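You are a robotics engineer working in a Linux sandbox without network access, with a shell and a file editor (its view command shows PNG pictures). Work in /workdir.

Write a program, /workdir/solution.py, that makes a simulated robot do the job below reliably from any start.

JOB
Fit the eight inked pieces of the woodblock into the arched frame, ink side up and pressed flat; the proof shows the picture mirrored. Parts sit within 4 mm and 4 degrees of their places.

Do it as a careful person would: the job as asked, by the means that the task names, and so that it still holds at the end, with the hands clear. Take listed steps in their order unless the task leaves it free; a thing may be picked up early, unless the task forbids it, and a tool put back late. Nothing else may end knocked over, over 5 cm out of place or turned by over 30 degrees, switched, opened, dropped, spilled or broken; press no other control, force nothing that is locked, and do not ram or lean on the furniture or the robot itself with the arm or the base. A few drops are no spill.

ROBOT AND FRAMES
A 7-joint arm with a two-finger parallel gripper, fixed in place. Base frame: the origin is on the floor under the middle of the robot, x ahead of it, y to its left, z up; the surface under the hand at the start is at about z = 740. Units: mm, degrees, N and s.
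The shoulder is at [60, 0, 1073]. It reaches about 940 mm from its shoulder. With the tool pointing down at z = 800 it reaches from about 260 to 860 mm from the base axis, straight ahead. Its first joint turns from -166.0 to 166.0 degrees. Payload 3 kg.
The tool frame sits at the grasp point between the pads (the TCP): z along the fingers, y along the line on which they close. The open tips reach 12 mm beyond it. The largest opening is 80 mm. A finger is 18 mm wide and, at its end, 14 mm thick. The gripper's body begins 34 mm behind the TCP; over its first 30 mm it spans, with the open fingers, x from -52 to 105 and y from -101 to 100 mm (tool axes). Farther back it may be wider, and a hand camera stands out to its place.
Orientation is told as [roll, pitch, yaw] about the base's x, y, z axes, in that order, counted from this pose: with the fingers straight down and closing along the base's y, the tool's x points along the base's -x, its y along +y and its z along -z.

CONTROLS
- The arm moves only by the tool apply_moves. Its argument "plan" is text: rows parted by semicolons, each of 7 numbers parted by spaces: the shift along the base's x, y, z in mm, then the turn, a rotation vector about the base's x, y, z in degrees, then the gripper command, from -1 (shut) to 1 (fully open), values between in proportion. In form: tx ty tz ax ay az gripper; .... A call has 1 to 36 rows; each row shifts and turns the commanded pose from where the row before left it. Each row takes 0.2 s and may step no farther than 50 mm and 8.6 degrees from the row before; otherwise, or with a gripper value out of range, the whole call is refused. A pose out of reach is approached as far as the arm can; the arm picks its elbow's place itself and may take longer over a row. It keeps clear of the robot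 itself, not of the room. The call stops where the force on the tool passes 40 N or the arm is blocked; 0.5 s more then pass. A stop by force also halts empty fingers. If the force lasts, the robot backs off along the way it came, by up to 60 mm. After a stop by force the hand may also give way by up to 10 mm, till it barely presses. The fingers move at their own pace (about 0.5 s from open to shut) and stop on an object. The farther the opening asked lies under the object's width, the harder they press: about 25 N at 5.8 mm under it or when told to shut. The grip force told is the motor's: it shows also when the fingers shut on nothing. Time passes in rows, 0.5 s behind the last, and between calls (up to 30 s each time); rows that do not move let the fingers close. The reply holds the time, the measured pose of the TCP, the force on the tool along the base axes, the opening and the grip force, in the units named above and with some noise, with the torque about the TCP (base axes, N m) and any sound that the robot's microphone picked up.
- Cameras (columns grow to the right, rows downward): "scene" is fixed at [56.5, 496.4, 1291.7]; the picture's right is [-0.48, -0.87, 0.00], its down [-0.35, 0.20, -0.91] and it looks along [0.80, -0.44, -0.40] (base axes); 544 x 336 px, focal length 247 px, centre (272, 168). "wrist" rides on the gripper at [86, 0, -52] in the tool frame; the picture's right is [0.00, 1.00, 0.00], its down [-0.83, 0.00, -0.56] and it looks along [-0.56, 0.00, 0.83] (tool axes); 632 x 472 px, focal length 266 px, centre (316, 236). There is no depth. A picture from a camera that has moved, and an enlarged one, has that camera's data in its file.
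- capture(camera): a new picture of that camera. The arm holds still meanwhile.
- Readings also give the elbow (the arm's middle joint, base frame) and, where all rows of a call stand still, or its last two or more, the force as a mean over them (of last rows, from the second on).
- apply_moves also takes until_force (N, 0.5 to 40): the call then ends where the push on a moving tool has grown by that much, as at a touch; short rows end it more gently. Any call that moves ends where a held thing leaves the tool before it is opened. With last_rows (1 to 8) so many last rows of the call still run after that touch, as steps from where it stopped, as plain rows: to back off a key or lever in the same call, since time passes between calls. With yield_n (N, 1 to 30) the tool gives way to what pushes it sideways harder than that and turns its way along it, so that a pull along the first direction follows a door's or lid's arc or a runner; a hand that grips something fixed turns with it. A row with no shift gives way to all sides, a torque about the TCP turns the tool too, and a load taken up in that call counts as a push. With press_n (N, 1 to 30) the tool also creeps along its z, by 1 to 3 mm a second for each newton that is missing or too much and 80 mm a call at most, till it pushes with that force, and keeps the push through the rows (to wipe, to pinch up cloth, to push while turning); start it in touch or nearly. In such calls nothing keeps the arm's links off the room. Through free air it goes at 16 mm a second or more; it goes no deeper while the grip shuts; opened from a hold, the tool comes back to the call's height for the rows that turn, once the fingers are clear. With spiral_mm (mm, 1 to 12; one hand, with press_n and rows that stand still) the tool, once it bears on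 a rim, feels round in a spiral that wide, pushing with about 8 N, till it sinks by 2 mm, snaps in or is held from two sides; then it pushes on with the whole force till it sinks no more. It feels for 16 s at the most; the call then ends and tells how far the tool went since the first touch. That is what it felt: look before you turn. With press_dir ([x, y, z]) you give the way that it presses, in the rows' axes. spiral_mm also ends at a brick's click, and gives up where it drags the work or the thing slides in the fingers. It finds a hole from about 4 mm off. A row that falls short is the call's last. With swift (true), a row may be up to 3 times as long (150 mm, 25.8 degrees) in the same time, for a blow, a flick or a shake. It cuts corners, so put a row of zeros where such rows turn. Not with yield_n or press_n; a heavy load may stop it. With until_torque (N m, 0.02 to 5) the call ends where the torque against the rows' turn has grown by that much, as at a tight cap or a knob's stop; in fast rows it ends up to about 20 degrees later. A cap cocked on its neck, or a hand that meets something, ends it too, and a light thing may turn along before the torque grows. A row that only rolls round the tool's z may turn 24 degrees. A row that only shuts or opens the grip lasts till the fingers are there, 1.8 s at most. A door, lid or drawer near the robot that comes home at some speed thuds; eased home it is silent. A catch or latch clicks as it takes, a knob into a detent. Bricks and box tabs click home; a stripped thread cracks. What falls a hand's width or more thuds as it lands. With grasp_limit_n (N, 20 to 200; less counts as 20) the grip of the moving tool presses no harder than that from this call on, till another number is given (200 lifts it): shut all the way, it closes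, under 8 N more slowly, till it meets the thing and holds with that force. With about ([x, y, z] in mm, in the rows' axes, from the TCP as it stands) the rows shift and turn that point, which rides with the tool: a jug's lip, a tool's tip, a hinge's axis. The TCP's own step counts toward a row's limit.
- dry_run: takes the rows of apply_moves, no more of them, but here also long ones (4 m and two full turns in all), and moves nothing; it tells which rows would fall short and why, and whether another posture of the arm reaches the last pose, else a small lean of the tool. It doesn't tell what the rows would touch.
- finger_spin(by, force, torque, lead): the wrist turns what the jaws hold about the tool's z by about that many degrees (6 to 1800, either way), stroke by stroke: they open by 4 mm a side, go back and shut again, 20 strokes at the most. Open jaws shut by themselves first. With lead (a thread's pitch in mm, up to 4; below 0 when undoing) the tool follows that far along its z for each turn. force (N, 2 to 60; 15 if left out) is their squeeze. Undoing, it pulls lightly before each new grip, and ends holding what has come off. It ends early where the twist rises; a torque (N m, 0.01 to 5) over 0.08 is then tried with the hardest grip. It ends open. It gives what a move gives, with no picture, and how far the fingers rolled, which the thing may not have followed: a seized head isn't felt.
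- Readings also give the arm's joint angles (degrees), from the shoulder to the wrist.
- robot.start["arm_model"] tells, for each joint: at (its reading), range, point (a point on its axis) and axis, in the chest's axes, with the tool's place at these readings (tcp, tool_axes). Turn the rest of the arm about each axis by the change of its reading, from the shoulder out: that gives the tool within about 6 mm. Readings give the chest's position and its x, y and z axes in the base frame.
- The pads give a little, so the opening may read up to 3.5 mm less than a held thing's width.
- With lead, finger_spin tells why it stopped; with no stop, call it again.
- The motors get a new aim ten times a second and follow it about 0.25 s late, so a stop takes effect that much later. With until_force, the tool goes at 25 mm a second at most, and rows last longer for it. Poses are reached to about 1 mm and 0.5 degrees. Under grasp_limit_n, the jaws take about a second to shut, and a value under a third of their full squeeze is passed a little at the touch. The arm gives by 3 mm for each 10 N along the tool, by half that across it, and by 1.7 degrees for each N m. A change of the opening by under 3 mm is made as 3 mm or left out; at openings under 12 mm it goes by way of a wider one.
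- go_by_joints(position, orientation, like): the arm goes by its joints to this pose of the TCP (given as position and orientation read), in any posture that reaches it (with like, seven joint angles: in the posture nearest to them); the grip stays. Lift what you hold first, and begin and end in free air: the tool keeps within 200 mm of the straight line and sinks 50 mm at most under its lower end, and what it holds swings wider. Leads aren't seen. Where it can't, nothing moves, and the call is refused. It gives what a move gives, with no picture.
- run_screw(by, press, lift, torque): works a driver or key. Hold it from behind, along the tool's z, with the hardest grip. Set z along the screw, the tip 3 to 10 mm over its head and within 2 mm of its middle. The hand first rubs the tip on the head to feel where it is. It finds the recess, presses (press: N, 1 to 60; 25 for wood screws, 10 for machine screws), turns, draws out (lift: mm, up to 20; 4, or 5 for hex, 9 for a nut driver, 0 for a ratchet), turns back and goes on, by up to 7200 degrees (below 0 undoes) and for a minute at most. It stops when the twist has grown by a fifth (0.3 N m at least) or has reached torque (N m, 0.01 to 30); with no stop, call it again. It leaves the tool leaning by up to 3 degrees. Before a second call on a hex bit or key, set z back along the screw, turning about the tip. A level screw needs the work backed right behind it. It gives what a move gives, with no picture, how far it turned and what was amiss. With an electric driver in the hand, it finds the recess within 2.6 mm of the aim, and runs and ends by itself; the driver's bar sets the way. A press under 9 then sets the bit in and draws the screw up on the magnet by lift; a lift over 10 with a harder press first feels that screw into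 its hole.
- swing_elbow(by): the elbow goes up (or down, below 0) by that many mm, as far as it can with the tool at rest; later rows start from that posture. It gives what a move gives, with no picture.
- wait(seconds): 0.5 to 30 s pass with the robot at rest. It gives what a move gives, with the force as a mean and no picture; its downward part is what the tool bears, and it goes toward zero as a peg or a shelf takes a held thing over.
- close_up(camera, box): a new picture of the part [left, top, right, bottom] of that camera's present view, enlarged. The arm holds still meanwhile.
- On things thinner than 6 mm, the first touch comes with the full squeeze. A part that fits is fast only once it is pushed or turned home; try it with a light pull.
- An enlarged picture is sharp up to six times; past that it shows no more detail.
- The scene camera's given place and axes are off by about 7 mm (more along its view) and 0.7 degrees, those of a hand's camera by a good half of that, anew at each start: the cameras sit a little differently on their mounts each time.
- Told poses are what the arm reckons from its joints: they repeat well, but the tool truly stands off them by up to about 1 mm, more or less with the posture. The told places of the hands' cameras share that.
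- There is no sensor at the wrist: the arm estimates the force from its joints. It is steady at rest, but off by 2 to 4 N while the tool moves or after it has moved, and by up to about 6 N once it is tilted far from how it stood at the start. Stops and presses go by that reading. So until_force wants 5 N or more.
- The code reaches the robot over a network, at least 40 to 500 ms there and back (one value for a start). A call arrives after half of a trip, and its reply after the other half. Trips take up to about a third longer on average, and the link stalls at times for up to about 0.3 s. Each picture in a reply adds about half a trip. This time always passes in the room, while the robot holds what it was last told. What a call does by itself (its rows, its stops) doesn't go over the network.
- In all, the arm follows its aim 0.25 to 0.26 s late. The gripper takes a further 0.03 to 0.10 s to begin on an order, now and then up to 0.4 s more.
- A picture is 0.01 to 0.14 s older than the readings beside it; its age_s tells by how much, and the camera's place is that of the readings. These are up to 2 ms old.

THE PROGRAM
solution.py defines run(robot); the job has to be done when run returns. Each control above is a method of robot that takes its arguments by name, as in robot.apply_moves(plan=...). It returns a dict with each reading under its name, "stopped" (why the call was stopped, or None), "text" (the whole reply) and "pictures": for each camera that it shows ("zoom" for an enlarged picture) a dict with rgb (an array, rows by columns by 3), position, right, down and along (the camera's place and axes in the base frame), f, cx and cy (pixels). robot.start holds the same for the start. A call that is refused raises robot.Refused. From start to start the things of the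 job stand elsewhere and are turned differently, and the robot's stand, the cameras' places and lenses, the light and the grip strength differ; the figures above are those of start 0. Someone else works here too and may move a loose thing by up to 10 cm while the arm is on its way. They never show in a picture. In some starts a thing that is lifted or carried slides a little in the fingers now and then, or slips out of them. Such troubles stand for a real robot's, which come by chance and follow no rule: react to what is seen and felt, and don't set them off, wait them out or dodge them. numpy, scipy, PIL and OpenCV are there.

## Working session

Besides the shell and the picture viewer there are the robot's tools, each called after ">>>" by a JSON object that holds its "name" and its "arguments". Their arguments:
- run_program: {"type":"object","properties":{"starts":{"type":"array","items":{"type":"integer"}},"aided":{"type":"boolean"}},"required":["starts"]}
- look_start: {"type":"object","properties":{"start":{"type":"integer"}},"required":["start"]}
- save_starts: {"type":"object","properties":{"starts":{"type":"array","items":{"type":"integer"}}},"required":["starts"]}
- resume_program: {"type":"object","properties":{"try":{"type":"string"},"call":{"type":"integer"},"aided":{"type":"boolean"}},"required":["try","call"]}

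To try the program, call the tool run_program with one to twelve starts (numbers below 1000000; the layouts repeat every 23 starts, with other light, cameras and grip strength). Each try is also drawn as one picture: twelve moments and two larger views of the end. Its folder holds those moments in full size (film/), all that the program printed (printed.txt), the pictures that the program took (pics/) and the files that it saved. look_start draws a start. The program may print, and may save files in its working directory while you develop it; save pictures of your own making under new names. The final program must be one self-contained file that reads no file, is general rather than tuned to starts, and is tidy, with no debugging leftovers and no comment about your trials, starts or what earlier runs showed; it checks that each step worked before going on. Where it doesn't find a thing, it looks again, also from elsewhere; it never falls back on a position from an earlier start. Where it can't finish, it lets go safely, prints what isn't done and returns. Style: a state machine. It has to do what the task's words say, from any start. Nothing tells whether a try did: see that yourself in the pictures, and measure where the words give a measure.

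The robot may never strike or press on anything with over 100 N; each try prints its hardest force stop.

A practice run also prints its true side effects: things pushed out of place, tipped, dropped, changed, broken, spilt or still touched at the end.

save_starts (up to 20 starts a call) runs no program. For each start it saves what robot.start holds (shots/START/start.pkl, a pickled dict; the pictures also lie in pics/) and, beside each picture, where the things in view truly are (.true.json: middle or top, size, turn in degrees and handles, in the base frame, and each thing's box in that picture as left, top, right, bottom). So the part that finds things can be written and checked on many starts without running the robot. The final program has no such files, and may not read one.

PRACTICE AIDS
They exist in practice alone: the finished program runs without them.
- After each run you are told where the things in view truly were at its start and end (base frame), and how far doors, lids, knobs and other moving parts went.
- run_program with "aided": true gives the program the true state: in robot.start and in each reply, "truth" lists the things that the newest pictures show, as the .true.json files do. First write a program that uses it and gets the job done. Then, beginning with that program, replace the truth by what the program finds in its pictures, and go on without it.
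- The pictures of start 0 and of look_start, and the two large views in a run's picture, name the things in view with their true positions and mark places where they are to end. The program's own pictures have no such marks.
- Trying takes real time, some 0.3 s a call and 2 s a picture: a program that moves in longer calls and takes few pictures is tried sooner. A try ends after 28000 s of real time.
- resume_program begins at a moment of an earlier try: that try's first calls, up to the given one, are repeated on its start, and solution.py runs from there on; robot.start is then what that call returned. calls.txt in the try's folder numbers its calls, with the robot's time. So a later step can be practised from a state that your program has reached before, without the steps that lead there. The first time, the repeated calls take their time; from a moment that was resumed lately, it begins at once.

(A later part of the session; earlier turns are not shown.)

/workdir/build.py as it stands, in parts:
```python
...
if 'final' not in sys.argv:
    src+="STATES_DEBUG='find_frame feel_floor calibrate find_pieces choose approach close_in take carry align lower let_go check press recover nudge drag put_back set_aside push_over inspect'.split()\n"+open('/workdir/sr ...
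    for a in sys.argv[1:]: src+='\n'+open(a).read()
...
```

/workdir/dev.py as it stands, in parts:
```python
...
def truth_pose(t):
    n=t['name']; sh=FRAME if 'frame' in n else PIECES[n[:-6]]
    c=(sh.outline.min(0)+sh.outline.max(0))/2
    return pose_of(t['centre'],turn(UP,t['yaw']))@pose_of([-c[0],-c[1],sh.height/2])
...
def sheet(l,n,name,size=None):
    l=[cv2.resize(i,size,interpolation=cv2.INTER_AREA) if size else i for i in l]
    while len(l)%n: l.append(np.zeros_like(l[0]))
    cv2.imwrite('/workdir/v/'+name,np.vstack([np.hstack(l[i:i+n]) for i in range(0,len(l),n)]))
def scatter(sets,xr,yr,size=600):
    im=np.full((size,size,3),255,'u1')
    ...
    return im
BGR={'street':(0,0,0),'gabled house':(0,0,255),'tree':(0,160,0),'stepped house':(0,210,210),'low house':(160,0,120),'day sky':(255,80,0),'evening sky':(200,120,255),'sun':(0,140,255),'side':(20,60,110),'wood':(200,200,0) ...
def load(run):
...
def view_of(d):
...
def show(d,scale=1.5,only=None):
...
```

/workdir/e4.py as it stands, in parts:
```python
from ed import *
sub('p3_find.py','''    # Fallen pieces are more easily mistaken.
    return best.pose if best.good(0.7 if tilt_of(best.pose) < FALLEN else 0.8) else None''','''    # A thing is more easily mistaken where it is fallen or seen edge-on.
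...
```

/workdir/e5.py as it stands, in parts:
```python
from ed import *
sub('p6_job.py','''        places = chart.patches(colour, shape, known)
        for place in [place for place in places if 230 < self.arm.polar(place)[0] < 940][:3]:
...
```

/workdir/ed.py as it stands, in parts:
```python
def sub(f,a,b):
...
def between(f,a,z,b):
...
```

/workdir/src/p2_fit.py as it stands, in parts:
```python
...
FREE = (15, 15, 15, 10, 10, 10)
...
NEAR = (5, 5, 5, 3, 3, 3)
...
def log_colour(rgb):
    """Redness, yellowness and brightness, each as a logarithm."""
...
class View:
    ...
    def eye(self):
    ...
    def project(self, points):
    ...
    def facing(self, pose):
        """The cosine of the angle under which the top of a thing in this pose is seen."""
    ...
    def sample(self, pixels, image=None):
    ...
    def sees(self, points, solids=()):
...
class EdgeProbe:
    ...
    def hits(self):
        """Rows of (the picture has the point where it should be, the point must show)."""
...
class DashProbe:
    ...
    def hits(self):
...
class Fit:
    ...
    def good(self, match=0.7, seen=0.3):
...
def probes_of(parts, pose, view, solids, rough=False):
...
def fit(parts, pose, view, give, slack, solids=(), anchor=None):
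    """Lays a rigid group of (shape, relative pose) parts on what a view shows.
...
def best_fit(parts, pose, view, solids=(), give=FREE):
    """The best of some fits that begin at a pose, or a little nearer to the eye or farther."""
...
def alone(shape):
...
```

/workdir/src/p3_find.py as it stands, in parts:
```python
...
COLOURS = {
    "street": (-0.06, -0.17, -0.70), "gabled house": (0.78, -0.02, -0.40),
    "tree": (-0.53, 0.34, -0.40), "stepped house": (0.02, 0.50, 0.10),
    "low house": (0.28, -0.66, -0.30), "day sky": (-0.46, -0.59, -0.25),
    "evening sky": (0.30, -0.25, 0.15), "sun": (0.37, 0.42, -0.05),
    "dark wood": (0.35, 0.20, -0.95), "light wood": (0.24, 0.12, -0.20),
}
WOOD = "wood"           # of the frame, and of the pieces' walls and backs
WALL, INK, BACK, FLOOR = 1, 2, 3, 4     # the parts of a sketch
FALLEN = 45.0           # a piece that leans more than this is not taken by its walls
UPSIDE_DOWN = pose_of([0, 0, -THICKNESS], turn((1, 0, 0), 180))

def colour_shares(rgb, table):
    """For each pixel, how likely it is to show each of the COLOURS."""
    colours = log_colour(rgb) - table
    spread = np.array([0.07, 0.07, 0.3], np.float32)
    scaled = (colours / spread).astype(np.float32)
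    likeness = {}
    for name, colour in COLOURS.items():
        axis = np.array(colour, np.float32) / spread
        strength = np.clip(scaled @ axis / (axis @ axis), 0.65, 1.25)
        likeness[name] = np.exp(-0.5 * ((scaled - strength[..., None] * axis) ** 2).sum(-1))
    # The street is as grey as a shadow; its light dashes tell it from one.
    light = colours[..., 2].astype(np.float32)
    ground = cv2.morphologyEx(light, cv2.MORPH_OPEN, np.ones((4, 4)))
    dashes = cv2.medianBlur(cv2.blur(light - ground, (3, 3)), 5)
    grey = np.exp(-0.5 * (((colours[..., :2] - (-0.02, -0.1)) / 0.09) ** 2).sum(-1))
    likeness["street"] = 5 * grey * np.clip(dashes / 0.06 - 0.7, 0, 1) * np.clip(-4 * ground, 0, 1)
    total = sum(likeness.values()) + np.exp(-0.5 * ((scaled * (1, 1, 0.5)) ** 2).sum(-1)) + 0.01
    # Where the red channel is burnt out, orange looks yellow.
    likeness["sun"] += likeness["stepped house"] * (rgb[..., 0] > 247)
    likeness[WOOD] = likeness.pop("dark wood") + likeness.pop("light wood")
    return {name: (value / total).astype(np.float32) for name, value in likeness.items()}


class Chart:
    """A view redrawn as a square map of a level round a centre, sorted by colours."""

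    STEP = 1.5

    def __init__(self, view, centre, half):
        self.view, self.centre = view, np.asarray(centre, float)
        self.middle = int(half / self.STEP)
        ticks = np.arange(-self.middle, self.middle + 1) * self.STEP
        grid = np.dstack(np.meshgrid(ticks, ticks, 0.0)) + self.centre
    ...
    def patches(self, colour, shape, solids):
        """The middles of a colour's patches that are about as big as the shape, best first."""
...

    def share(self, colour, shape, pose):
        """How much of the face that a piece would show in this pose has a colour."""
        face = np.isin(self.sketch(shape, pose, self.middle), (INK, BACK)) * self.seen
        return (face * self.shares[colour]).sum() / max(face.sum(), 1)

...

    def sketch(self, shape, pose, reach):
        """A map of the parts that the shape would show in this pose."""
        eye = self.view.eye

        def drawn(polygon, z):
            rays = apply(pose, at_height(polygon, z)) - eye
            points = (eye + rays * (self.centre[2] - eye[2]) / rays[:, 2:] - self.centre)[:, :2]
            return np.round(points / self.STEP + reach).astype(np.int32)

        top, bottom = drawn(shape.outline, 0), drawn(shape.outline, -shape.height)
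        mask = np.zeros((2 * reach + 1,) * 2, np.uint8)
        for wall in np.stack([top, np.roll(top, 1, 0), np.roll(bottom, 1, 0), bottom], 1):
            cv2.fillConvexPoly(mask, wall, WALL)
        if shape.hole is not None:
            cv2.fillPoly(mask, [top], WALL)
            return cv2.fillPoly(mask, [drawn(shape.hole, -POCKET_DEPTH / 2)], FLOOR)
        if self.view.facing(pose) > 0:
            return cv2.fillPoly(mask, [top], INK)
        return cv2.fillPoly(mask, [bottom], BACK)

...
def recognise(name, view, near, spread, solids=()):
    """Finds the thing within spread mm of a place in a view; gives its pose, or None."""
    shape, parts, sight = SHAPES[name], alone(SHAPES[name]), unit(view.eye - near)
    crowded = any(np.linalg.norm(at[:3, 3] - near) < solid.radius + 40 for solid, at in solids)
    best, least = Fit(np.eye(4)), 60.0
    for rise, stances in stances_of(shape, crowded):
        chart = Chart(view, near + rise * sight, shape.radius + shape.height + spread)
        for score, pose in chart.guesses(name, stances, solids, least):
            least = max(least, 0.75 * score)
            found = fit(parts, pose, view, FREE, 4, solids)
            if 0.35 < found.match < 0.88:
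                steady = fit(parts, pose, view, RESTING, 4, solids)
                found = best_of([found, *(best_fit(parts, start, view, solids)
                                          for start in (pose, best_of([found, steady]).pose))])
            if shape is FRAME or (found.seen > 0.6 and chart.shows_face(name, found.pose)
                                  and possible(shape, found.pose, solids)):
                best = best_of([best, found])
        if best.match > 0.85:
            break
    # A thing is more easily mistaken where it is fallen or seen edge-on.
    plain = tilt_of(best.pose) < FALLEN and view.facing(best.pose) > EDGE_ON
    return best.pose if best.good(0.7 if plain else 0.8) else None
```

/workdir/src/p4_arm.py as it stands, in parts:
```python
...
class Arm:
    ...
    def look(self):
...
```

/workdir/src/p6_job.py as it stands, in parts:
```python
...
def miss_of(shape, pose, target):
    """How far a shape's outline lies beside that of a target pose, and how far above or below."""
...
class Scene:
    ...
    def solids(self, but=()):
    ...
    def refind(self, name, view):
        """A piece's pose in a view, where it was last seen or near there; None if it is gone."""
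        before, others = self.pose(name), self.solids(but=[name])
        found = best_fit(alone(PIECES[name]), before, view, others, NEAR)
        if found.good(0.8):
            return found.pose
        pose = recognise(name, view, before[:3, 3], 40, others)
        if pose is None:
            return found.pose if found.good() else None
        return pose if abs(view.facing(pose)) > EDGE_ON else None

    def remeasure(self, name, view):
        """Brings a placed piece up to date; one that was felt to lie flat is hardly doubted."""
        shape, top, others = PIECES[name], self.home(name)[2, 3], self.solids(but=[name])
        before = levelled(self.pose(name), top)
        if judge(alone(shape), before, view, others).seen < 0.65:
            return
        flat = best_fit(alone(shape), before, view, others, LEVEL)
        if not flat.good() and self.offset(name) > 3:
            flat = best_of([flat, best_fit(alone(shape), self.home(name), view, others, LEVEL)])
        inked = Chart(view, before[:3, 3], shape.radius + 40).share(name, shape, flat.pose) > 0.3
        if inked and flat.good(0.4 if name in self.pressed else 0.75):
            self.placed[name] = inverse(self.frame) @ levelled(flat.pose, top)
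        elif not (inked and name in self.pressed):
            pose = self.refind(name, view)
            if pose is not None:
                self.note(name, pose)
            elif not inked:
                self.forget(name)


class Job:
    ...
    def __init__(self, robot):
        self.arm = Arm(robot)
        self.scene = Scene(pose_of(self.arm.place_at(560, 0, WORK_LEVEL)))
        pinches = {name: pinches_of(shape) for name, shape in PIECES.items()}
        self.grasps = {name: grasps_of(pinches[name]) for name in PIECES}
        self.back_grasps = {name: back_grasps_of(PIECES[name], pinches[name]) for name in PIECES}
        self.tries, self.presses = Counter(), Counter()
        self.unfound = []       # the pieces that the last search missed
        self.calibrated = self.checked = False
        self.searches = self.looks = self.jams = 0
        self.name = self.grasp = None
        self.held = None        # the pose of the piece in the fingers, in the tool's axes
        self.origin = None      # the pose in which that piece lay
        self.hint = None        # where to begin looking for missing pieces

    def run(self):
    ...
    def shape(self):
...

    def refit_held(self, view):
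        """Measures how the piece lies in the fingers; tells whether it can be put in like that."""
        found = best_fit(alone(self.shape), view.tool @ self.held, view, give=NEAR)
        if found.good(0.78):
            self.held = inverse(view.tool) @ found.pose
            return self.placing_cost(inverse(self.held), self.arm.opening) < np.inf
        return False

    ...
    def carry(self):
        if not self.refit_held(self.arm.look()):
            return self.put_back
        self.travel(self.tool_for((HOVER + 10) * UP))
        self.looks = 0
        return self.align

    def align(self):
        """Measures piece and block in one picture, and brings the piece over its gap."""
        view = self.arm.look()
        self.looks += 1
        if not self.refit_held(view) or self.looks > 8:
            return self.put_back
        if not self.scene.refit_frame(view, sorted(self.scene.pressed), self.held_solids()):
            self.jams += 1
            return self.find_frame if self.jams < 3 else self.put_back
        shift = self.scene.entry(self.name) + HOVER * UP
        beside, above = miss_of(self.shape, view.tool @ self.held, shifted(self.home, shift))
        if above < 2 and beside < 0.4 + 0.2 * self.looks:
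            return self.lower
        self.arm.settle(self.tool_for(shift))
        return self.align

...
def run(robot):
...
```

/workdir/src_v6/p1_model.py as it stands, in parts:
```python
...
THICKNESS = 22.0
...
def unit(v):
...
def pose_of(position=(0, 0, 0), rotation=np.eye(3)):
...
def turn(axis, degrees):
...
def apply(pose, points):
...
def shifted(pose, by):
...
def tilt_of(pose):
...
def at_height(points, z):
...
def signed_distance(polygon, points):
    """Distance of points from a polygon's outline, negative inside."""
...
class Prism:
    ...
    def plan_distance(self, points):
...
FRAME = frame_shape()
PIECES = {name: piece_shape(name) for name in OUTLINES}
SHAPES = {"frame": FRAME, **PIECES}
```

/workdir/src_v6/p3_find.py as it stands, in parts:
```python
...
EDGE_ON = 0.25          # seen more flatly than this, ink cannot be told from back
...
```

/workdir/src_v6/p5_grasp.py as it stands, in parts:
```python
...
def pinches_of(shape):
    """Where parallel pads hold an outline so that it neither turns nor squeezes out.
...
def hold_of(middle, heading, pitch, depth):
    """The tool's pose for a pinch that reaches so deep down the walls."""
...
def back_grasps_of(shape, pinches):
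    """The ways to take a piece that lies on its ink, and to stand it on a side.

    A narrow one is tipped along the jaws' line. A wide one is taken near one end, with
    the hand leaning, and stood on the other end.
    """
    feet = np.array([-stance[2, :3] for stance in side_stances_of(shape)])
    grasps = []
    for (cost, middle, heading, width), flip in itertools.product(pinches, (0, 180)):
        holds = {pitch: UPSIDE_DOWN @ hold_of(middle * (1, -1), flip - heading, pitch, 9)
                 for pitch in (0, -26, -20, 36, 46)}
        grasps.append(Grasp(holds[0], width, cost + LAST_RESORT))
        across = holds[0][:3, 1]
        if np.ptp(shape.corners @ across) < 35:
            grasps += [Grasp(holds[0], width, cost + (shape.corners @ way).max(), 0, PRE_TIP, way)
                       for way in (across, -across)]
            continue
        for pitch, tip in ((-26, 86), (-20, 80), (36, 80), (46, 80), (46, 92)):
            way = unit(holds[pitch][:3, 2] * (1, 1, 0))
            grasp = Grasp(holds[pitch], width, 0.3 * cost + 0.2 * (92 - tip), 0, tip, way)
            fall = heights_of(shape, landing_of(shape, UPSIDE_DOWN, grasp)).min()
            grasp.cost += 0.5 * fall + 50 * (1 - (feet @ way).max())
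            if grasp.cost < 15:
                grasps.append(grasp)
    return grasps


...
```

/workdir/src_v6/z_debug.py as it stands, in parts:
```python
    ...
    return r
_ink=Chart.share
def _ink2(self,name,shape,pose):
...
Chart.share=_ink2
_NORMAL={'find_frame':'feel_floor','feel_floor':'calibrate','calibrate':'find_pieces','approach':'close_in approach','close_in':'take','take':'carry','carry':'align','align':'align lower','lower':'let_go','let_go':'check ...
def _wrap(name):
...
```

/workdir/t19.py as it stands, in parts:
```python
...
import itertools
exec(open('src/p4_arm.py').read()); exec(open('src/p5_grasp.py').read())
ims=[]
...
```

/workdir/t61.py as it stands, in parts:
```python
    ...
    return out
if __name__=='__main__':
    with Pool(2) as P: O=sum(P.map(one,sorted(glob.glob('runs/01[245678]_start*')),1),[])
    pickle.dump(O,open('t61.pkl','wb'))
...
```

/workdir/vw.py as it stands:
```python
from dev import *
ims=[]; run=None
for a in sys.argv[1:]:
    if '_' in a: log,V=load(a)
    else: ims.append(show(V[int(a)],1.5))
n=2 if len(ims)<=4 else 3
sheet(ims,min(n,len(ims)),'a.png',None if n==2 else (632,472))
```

```bash
cd /workdir && python vw.py 018_start45 38 70 018_start47 137 139; grep -v "^     mv" runs/018_start47/trace.txt | grep "approach low" | cut -c1-200 | tail -4;  grep -v "^     mv" runs/018_start45/trace.txt | grep -E "^\[[0-9]+\] (carry|align) street" | cut -c1-200
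```

```text
[1124] approach low house -> find_pieces #206(low  0.63/0.99 i0.47)
[1158] approach low house -> find_pieces #213(low  0.63/0.99 i0.52)
[1207] approach low house -> approach #221(low  0.90/0.96 i0.63) piece [598.33,-118.17,793.35] tilt 27 r 551 grasp [-13.95,-33.68,-11.] hd -23 lean 75 roll 55 w 22 c inf tip 22
[1219] approach low house -> close_in #222(low  0.93/0.99) piece [597.08,-117.53,794.1] tilt 28 r 550 grasp [0.65,-12.,3.] hd 90 lean 0 roll 0 w 51 c -0.1
[161] carry street -> put_back #38(stre 0.69/0.40) inhand [0.,0.,0.,0.,0.,0.] w 19.7
[215] carry street -> put_back #54(stre 0.74/0.41) inhand [0.,0.,0.,0.,0.,0.] w 19.7
[274] carry street -> put_back #70(stre 0.76/0.36) inhand [0.,0.,0.,0.,0.,0.] w 19.7
[336] carry street -> align #86(stre 0.84/0.41) inhand [-0.52,-0.1,1.02,0.59,0.36,-0.25] w 19.7
[342] align street -> align #87(stre 0.94/0.41)(fram 0.98/0.34) err [0.79,0.08,-10.21,-0.22,-0.09,0.41] entry [0.,0.] fr [575.11,66.03,-88.57]
[342] align street -> lower #88(stre 0.92/0.41)(fram 0.98/0.27) err [0.49,0.32,0.08,-0.43,-0.08,-0.03] entry [0.,0.] fr [575.1,66.65,-88.52]
```

View /workdir/v/a.png

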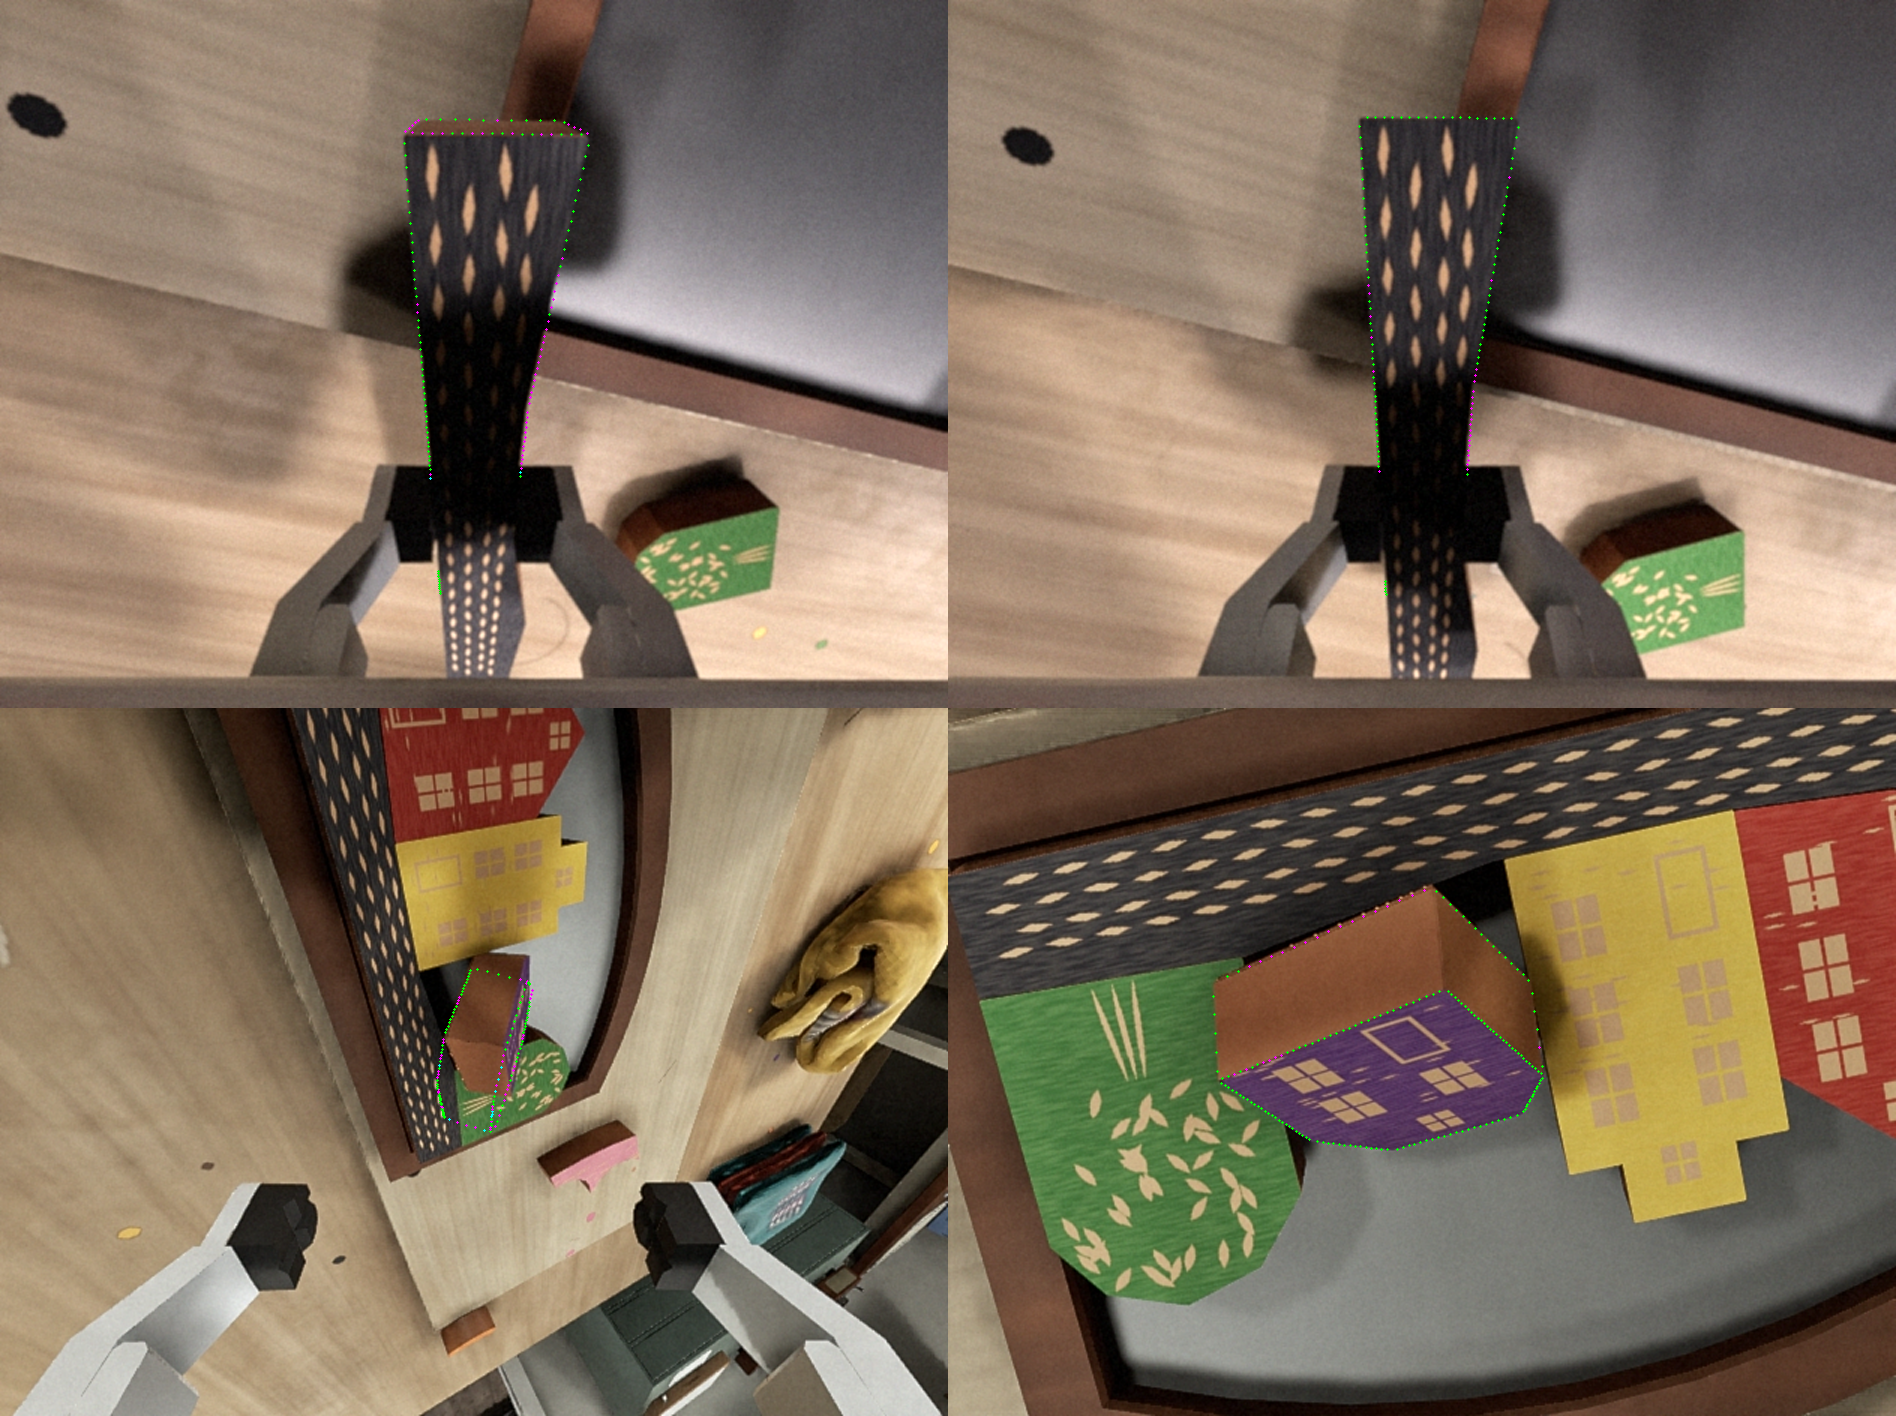

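```bash
cd /workdir && cat > t62.py <<'E'
from dev import *
log,V=load('018_start47'); sh=PIECES['low house']; c=np.r_[(sh.outline.min(0)+sh.outline.max(0))/2,-11]
for i in (129,137,139,144,146,213,221,222):
    d=V[i]; v=view_of(d); t=d['truth']['low house piece']; F=[f for f in d['fits'] if f['parts'][0][0]=='low house']; f=max(F,key=lambda f:f['match'])
    print(i,t['centre'],t['tilt'],'init',apply(F[0]['init'],c),round(tilt_of(F[0]['init'])),'best',apply(f['pose'],c),round(tilt_of(f['pose'])),round(f['match'],2),'sight',unit(v.eye-f['pose'][:3,3]),'facing %.2f'%v.facing(f['pose']))
    if d['state'][0]=='approach':
        sol=[(SHAPES[k],q) for k,q in F[0]['solids']]; P=F[0]['init']
        for sl in (10,14):
            g=fit(alone(sh),P,v,FREE,sl,sol); print('    slack',sl,round(g.match,2),apply(g.pose,c),round(tilt_of(g.pose)))
        g=best_fit(alone(sh),shifted(P,t['centre']-apply(P,c)),v,sol); print('    true start',round(g.match,2),apply(g.pose,c),round(tilt_of(g.pose)))
log,V=load('018_start45')
for i in (38,54,70):
    d=V[i]; v=view_of(d); f=max(d['fits'],key=lambda f:f['match']); sh=PIECES['street']
    e,p=probes_of(alone(sh),f['pose'],v,[]); print(i,f['match'],e.hits()[:,0].mean(),len(e.points),p.hits()[::12,0].astype(int),p.found.astype(int))
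E
python t62.py
```

```text
129 [595.0, -122.0, 793.0] 50 init [ 617.6  -123.76  756.1 ] 0 best [ 592.79 -120.3   792.35] 50 0.87 sight [-0.28  0.09  0.96] facing 0.39
137 [595.0, -122.0, 793.0] 50 init [ 592.79 -120.3   792.35] 50 best [ 581.77 -121.36  809.5 ] 130 0.64 sight [-0.27  0.55  0.79] facing -0.19
    slack 10 0.7 [ 591.36 -116.57  797.54] 51
    slack 14 0.69 [ 591.37 -116.6   797.51] 51
    true start 0.69 [ 592.49 -121.06  795.55] 51
139 [595.0, -122.0, 793.0] 50 init [ 614.35 -122.7   756.1 ] 0 best [ 592.27 -120.02  792.15] 50 0.9 sight [-0.26  0.06  0.96] facing 0.41
144 [595.0, -122.0, 793.0] 50 init [ 592.27 -120.02  792.15] 50 best [ 592.77 -120.37  793.72] 50 0.67 sight [-0.41  0.53  0.74] facing 0.11
    slack 10 0.65 [ 592.76 -120.4   793.76] 50
    slack 14 0.64 [ 592.78 -120.42  793.71] 50
    true start 0.64 [ 592.78 -120.43  793.72] 50
146 [595.0, -122.0, 793.0] 50 init [ 614.9  -123.11  756.1 ] 0 best [ 592.05 -120.33  792.63] 50 0.9 sight [-0.26  0.06  0.96] facing 0.41
213 [595.0, -122.0, 793.0] 50 init [ 592.28 -120.26  792.5 ] 50 best [ 579.05 -116.39  816.06] 128 0.63 sight [-0.27  0.56  0.78] facing -0.16
    slack 10 0.56 [ 593.22 -120.75  793.86] 50
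    slack 14 0.6 [ 593.25 -120.78  793.82] 50
    true start 0.64 [ 592.59 -121.8   795.8 ] 52
221 [593.0, -120.0, 784.0] 27 init [ 592.3  -120.02  792.62] 50 best [ 592.9  -119.55  783.84] 27 0.9 sight [-0.39  0.5   0.77] facing 0.54
    slack 10 0.9 [ 592.86 -119.51  783.91] 27
    slack 14 0.9 [ 592.86 -119.51  783.91] 27
    true start 0.9 [ 592.88 -119.52  783.89] 27
222 [593.0, -120.0, 784.0] 27 init [ 592.9  -119.55  783.84] 27 best [ 591.58 -118.89  784.63] 28 0.93 sight [-0.19  0.    0.98] facing 0.78
    slack 10 0.93 [ 591.58 -118.89  784.64] 28
    slack 14 0.93 [ 591.58 -118.89  784.64] 28
    true start 0.93 [ 591.58 -118.89  784.63] 28
38 0.6868279569892473 0.7202797202797203 143 [1 1 0 1 1 1 1 0 1 0 1 1 1 1 0 0 1 1 1 1 0 1 1 1 1 1 1 0 1 1 1 1 0 0 1 1 1 1 1 0 0 1 0 0 0 0 0 1 1 1] [1 1 1 1 1 1 1 1 1 1 1 1 1 1 1 1 1 1 1 1 1 1 1 1 1 1 1 1 1 1 1 1 1 1 1 1 1 1 1 1 1 1 1 1 0 1 1 1 1 1]
54 0.7419753086419754 0.8832116788321168 137 [1 0 1 1 1 0 1 1 1 1 1 1 1 0 1 0 1 1 0 0 1 1 1 1 1 1 1 1 1 0 1 0 0 0 1 1 1 1 1 1 1 0 1 0 0 0 0 0 1 1 1 1 1 1 1 1] [1 1 1 1 1 1 1 1 1 1 1 1 1 1 1 1 1 1 0 1 1 1 1 1 1 1 1 1 1 1 1 1 1 1 1 1 1 1 1 1 1 1 1 1 1 1 0 1 1 1 1 1 1 1 1 1]
70 0.7581602373887241 0.8512396694214877 121 [1 1 1 1 0 1 1 1 1 1 1 0 1 1 1 1 0 1 1 1 1 1 1 1 1 1 1 0 1 1 0 0 1 1 1 1 1 1 0 0 0 0 0 0 1 1] [1 1 1 1 1 1 1 1 1 1 1 1 1 1 1 1 1 1 1 1 1 1 1 1 1 1 1 1 1 1 1 1 1 1 1 1 1 1 1 1 1 1 1 1 1 1]
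```

```bash
cd /workdir && cat > e6.py <<'E'
from ed import *
sub('p3_find.py','UPSIDE_DOWN = pose_of([0, 0, -THICKNESS], turn((1, 0, 0), 180))','UPSIDE_DOWN = pose_of([0, 0, -THICKNESS], turn((0, 1, 0), 180))')
sub('p5_grasp.py','hold_of(middle * (1, -1), flip - heading, pitch, 9)','hold_of(middle * (-1, 1), flip - heading, pitch, 9)')
between('p3_find.py','    def share(self, colour, shape, pose):','    def sketch(','''    def face(self, name, pose):
        """How much of the face that a piece would show in this pose is its ink, and bare wood."""
        face = np.isin(self.sketch(PIECES[name], pose, self.middle), (INK, BACK)) * self.seen
        ink, wood = ((face * self.shares[c]).sum() / max(face.sum(), 1) for c in (name, WOOD))
        # Glare can make ink as pale as wood, but the cuts in it still show.
        if wood > ink and carved(PIECES[name], pose, self.view):
            return ink + wood, 0.0
        return ink, wood

    def shows_face(self, name, pose):
        """Whether a piece shows its ink, or its back, as it would in this pose."""
        facing, (ink, wood) = self.view.facing(pose), self.face(name, pose)
        return abs(facing) < EDGE_ON or (ink > wood) == (facing > 0)

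''')
sub('p3_find.py','''class Chart:
''','''def carved(shape, pose, view):
    """Whether the face that a piece would show in this pose has fine, pale lines in it."""
    ticks = np.arange(-30, 30, 0.75)
    grid = np.dstack(np.meshgrid(ticks, ticks, 0 if view.facing(pose) > 0 else -THICKNESS))
    points = grid.reshape(-1, 3)
    inner = (shape.plan_distance(points[:, :2]) < -3) & view.sees(apply(pose, points))
    paleness = -log_colour(view.sample(view.project(apply(pose, grid))))[..., :2].sum(-1)
    lines = ndimage.white_tophat(ndimage.gaussian_filter(paleness, 0.8), 7)
    return (lines.ravel()[inner] > 0.08).sum() > 0.08 * inner.sum()


class Chart:
''')
sub('p3_find.py','''            if shape is FRAME or (found.seen''','''            # Some outlines look much the same from behind.
            if shape is not FRAME and found.good() and not chart.shows_face(name, found.pose):
                found = best_fit(parts, found.pose @ UPSIDE_DOWN, view, solids)
            if shape is FRAME or (found.seen''')
between('p6_job.py','''        before, others = self.pose(name), self.solids(but=[name])
        found = best_fit''','''        return pose if abs(view''','''        shape, before, others = PIECES[name], self.pose(name), self.solids(but=[name])
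        found = best_fit(alone(shape), before, view, others, NEAR)
        if found.good(0.8) and (tilt_of(before) < FALLEN
                                or Chart(view, before[:3, 3], 120).shows_face(name, found.pose)):
            return found.pose
        pose = recognise(name, view, before[:3, 3], 40, others)
        if pose is None:
            unmoved = max(miss_of(shape, found.pose, before)) < 4
            return found.pose if found.good(0.55 if unmoved else 0.7) else None
''')
sub('p6_job.py','.share(name, shape, flat.pose) > 0.3','.face(name, flat.pose)[0] > 0.3')
sub('p6_job.py','''    def refit_held(self, view):''','''    def refit_held(self, view, match):''')
sub('p6_job.py','if found.good(0.78):','if found.good(match):')
sub('p6_job.py','if not self.refit_held(self.arm.look()):','if not self.refit_held(self.arm.look(), 0.6):')
sub('p6_job.py','''        if not self.refit_held(view) or self.looks > 8:''','''        # In poor light a piece may never show well; it is asked less of with each try.
        match = max(0.6, 0.82 - 0.04 * self.tries[self.name])
        if not self.refit_held(view, match) or self.looks > 8:''')
between('z_debug.py','_ink=Chart.share','_NORMAL=','''_ink=Chart.face
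def _ink2(self,name,pose):
    r=_ink(self,name,pose); _VIEWS[self.view.n]['ink'][name]=r[0]; return r
Chart.face=_ink2
''')
E
python e6.py && cat > t63.py <<'E'
from dev import *
log,V=load('018_start54')
for i,d in enumerate(V[:260]):
    for r in d['recs']:
        if r['name']=='sun' and r['pose'] is not None:
            p=recognise('sun',view_of(d),r['near'],r['spread'],[(SHAPES[k],q) for k,q in r['solids']])
            print(i,d['truth']['sun piece']['tilt'],round(tilt_of(r['pose'])),p is not None and round(tilt_of(p)),end=' | ')
print()
for n in PIECES:
    g=back_grasps_of(PIECES[n],pinches_of(PIECES[n])); print(n,len(g),round(min(x.cost for x in g),2),end='; ')
E
python t63.py; cd src_v6 && python - <<'E'
import glob
for f in sorted(glob.glob('p[1-5]_*.py')): exec(open(f).read())
print()
for n in PIECES:
    g=back_grasps_of(PIECES[n],pinches_of(PIECES[n])); print(n,len(g),round(min(x.cost for x in g),2),end='; ')
E
```

```text
38 0 180 0 | 60 0 180 0 | 124 90 90 90 | 128 90 90 90 | 138 0 180 0 | 145 90 90 90 | 149 90 90 90 | 159 90 90 90 | 185 0 179 0 | 190 90 90 90 | 192 90 90 90 | 198 0 180 0 | 203 90 90 90 | 205 90 90 90 | 212 0 180 0 | 217 90 90 90 | 219 90 90 90 | 241 0 179 0 | 246 90 90 90 | 248 90 90 90 | 254 0 180 0 | 259 90 90 90 | 
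street 84 0.89; gabled house 100 0.54; tree 123 0.47; stepped house 116 -0.29; low house 218 0.65; day sky 43 1.01; evening sky 119 2.63; sun 182 1.57; 
street 84 0.89; gabled house 100 0.54; tree 123 0.47; stepped house 116 -0.29; low house 218 0.65; day sky 43 1.01; evening sky 119 2.63; sun 182 1.57; 
```

```bash
cd /workdir && time python t41.py hard.pkl; sed -n 4,6p runs/018_start54/trace.txt | tail -1 | cut -c1-100; python vw.py 018_start54 5 9 11 14
```

```text
ok 41 of 47 weak 
none 6n tree t142 | 10n tree t170 | 37z even t86
bad 18n tree t180>154 e9 m0.81 | 28n stre t91>84 e18 m0.86 | 29n stre t91>83 e25 m0.88
[144] check None -> choose #39(fram 0.92/0.89) fr [567.82,99.97,-89.97] off 
real	2m45.053s
user	5m18.893s
sys	0m0.248s
```

View /workdir/v/a.png

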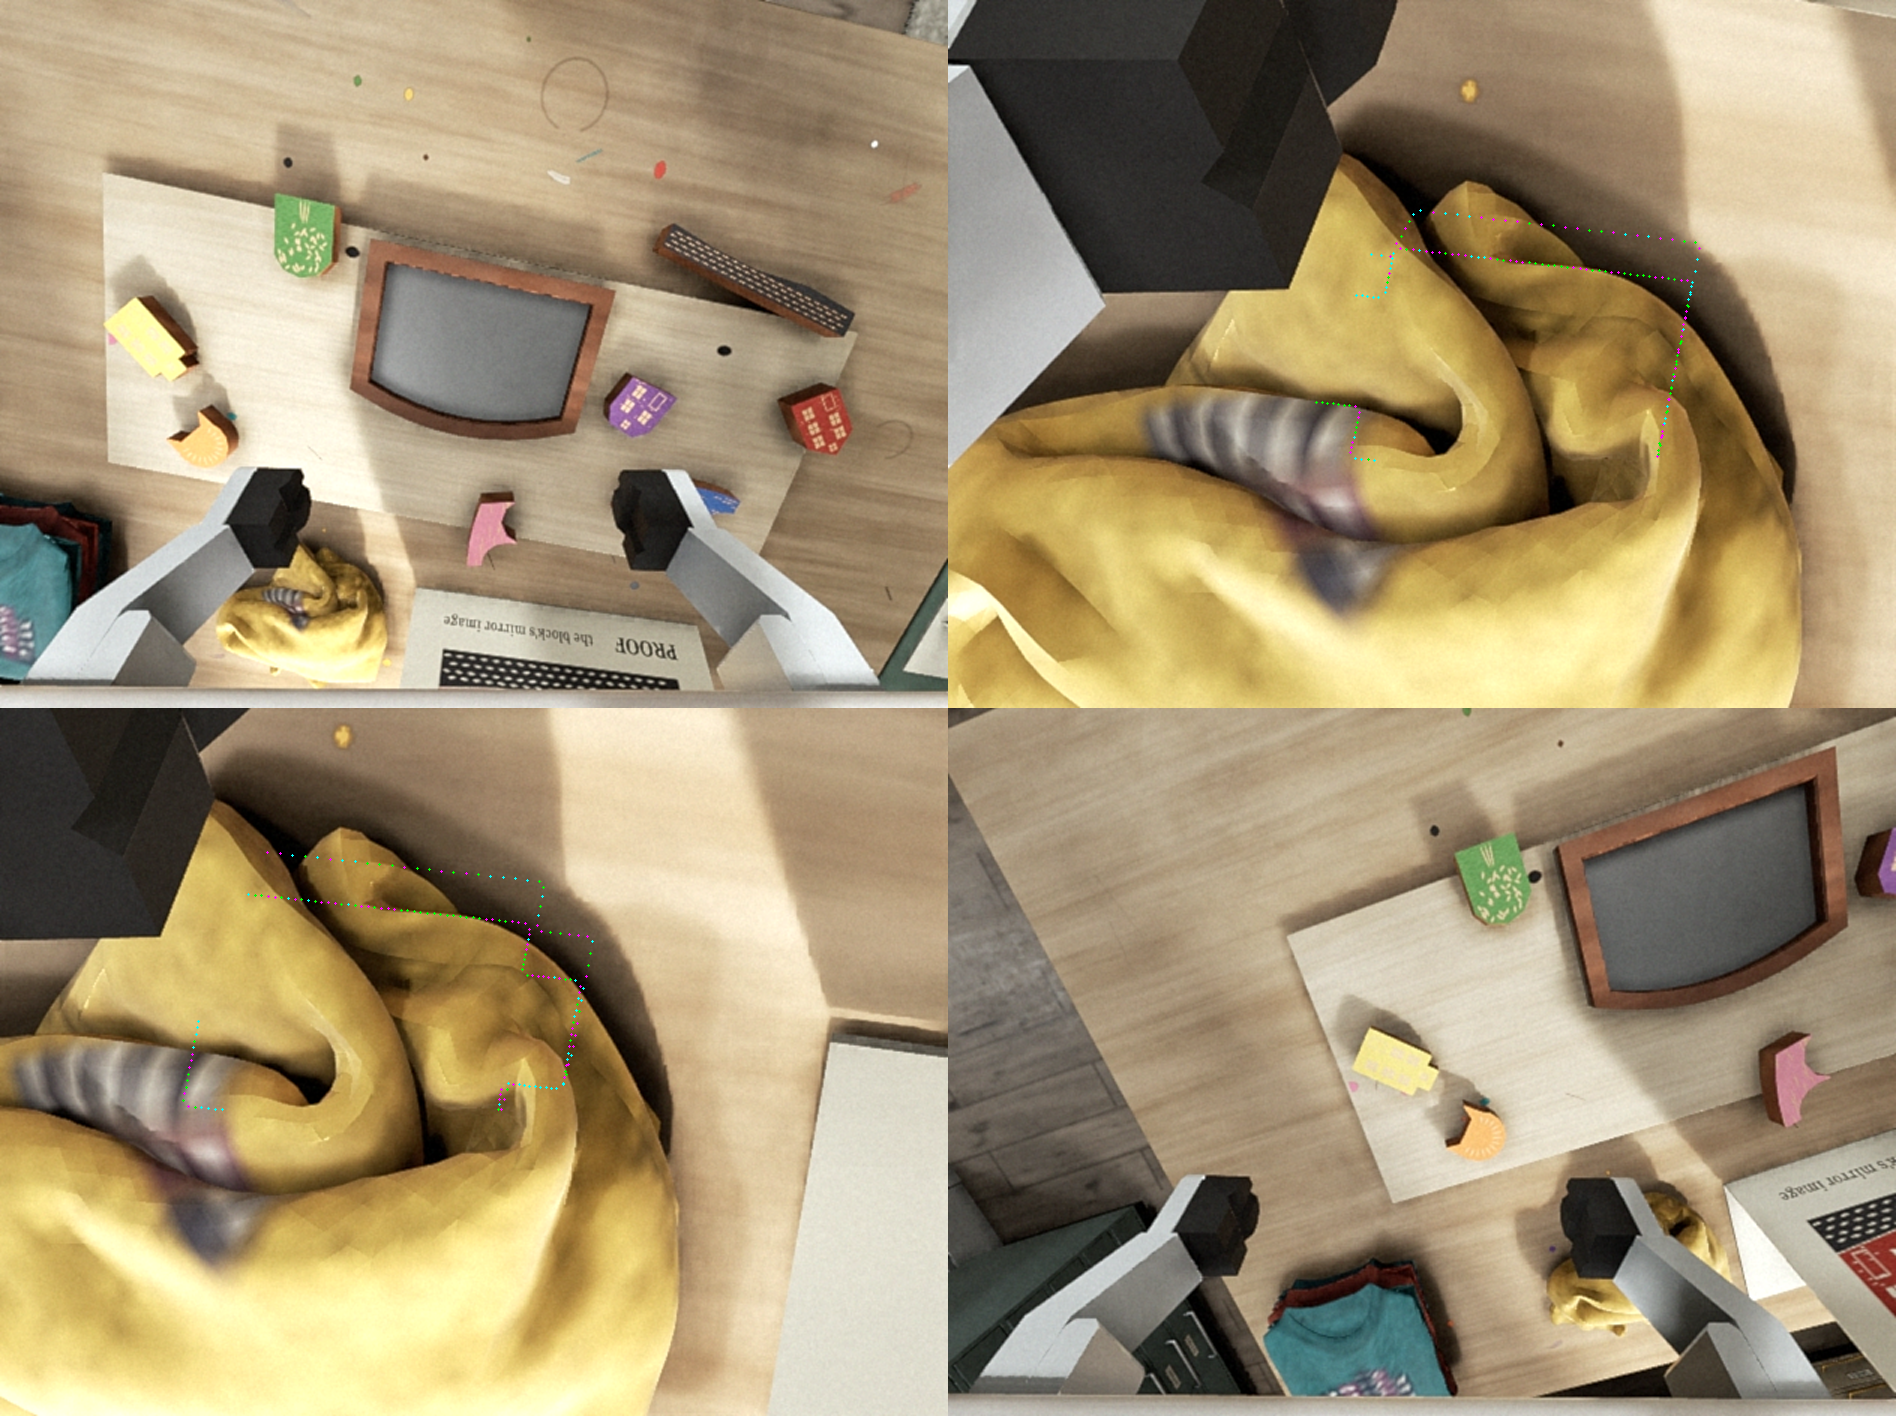

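```bash
cd /workdir && cat > t64.py <<'E'
from dev import *
from multiprocessing import Pool
def one(run):
    log,V=load(run[5:]); out=[]
    for i,d in enumerate(V[:120]):
        if not d['state'] or d['state'][0] not in('find_pieces','check','calibrate') or d['pic']['f']>300: continue
        v=view_of(d)
        for n,sh in PIECES.items():
            t=d['truth'].get(n+' piece')
            if t is None or t['tilt']>3: continue
            P=truth_pose(t); g=np.mgrid[-100:100:2,-50:50:2].reshape(2,-1).T; g=g[signed_distance(sh.outline,g)<-4]
            pts=apply(P,at_height(g,0))
            if not v.sees(pts).all() or v.facing(P)<.4: continue
            rgb=np.median(v.sample(v.project(pts)[None])[0],0)
            out.append((n,rgb,v.table,run[5:].replace('_start',':')+':%d'%i,colour_shares(v.sample(v.project(pts)[None]),v.table)[n].mean()))
    return out
if __name__=='__main__':
    with Pool(2) as P: O=sum(P.map(one,sorted(glob.glob('runs/01[245678]_start*')),1),[])
    pickle.dump(O,open('t64.pkl','wb')); ims=[]
    for a,b,xr,yr in((0,1,(-.9,1.1),(-1,1)),(2,1,(-1.3,.7),(-1,1)),(2,0,(-1.3,.7),(-.9,1.1))):
        ims.append(scatter([([(log_colour(o[1])-o[2])[[a,b]] for o in O if o[0]==n],BGR[n]) for n in PIECES],xr,yr,640))
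    sheet(ims,3,'a.png')
    for n in PIECES:
        S=np.array([o[4] for o in O if o[0]==n]); print(n,len(S),np.percentile(S,(0,1,3,10,50)),sorted({o[3].rsplit(':',1)[0] for o in O if o[0]==n and o[4]<.35})[:12])
E
python t64.py
```

```text
street 977 [0.39 0.64 0.7  0.77 0.84] []
gabled house 837 [0.38 0.48 0.56 0.59 0.64] []
tree 896 [0.   0.33 0.74 0.78 0.82] ['015:24', '015:29', '017:43', '018:56']
stepped house 656 [0.06 0.42 0.56 0.8  0.86] ['012:22']
low house 911 [0.49 0.62 0.69 0.7  0.74] []
day sky 260 [0.84 0.9  0.92 0.93 0.97] []
evening sky 467 [0.22 0.71 0.87 0.94 0.97] ['017:48']
sun 415 [0.22 0.27 0.42 0.84 0.94] ['012:22', '018:54']
```

View /workdir/v/a.png

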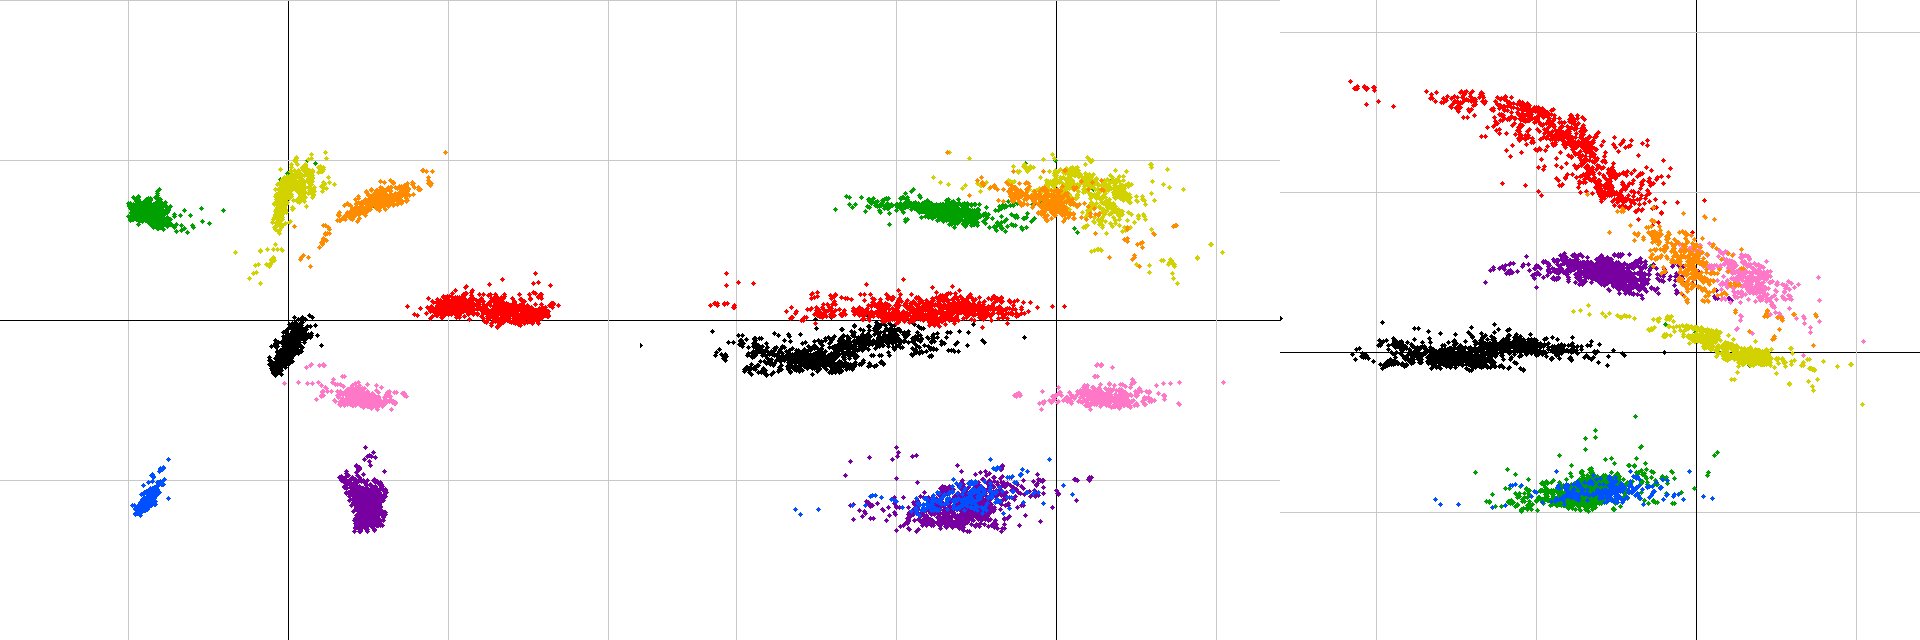

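```bash
cd /workdir && cat > t65.py <<'E'
from dev import *
from multiprocessing import Pool
def one(run):
    log,V=load(run[5:]); out=[]; k=0
    for i,d in enumerate(V):
        if not d['state'] or d['state'][0]!='find_pieces' or d['pic']['f']>300: continue
        k+=1
        if k>(25 if run[-2:] in('54','22') else 3): break
        v=view_of(d); ax=v.pose[:3,2]; ch=Chart(v,v.eye+ax*(768-v.eye[2])/ax[2],520)
        for n in('stepped house','sun','evening sky'):
            t=d['truth'].get(n+' piece'); sh=PIECES[n]
            if t is None or t['tilt']>25: continue
            P=truth_pose(t)
            if not v.sees(apply(P,sh.corners)).all(): continue
            L=[p for p in ch.patches(n,sh,[]) if 230<np.hypot(p[0]-60,p[1])<940]
            j=[a for a,p in enumerate(L) if np.linalg.norm(p-P[:3,3])<30]
            out.append((n,j[0] if j else 9,len(L),run[5:].replace('_start',':')+':%d'%i))
    return out
if __name__=='__main__':
    with Pool(2) as P: O=sum(P.map(one,sorted(glob.glob('runs/01[245678]_start*')),1),[])
    for n in('stepped house','sun','evening sky'):
        A=np.array([o[1:3] for o in O if o[0]==n]); print(n,len(A),'first',(A[:,0]==0).sum(),'top3',(A[:,0]<3).sum(),'cands',A[:,1].sum(),[o[3] for o in O if o[0]==n and o[1]>2][:14])
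E
python t65.py; cat > e7.py <<'E'
from ed import *
sub('p3_find.py','''WOOD = "wood" ''','''# The same of the light inks where sunlight falls on them.
GLARING = {"stepped house": (-0.09, 0.22, 0.35), "sun": (0.10, 0.23, 0.25),
           "evening sky": (0.09, -0.20, 0.38)}
WOOD = "wood" ''')
between('p3_find.py','''    likeness = {}
''','''    # The street is as grey''','''
    def likeness_to(colour):
        axis = np.array(colour, np.float32) / spread
        strength = np.clip(scaled @ axis / (axis @ axis), 0.65, 1.25)
        return np.exp(-0.5 * ((scaled - strength[..., None] * axis) ** 2).sum(-1))

    light = colours[..., 2].astype(np.float32)
    likeness = {name: likeness_to(colour) for name, colour in COLOURS.items()}
    for name, colour in GLARING.items():
        likeness[name] += likeness_to(colour) * np.clip(light / 0.1 - 0.7, 0, 1)
''')
sub('p3_find.py','''    light = colours[..., 2].astype(np.float32)
    ground =''','''    ground =''')
E
python e7.py; python t65.py
```

```text
stepped house 101 first 89 top3 96 cands 193 ['012:22:5', '012:22:13', '012:22:18', '012:22:23', '012:22:29']
sun 118 first 106 top3 107 cands 118 ['012:22:5', '018:54:14', '018:54:19', '018:54:22', '018:54:30', '018:54:31', '018:54:35', '018:54:62', '018:54:65', '018:54:71', '018:54:75']
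evening sky 102 first 102 top3 102 cands 102 []
stepped house 101 first 96 top3 101 cands 187 []
sun 118 first 118 top3 118 cands 134 []
evening sky 102 first 99 top3 99 cands 163 ['012:22:5', '012:22:18', '012:22:29']
```

```bash
cd /workdir && sed -i 's/"evening sky": (0.09, -0.20, 0.38)/"evening sky": (0.16, -0.20, 0.35)/' src/p3_find.py && python t65.py && python t64.py && python - <<'E'
import pickle,numpy as np
O=pickle.load(open('t64.pkl','rb'))
print([(o[3],round(float(o[4]),2)) for o in O if o[0] in('evening sky','sun','stepped house') and o[4]<.5])
E
```

```text
stepped house 101 first 96 top3 101 cands 187 []
sun 118 first 118 top3 118 cands 133 []
evening sky 102 first 102 top3 102 cands 102 []
street 977 [0.39 0.64 0.7  0.77 0.83] []
gabled house 837 [0.38 0.48 0.56 0.59 0.64] []
tree 896 [0.   0.33 0.71 0.78 0.81] ['015:24', '015:29', '017:43', '018:56']
stepped house 656 [0.55 0.66 0.71 0.8  0.84] []
low house 911 [0.49 0.62 0.68 0.7  0.74] []
day sky 260 [0.84 0.9  0.92 0.93 0.97] []
evening sky 467 [0.75 0.89 0.95 0.97 0.98] []
sun 415 [0.69 0.74 0.81 0.88 0.95] []
[]
```

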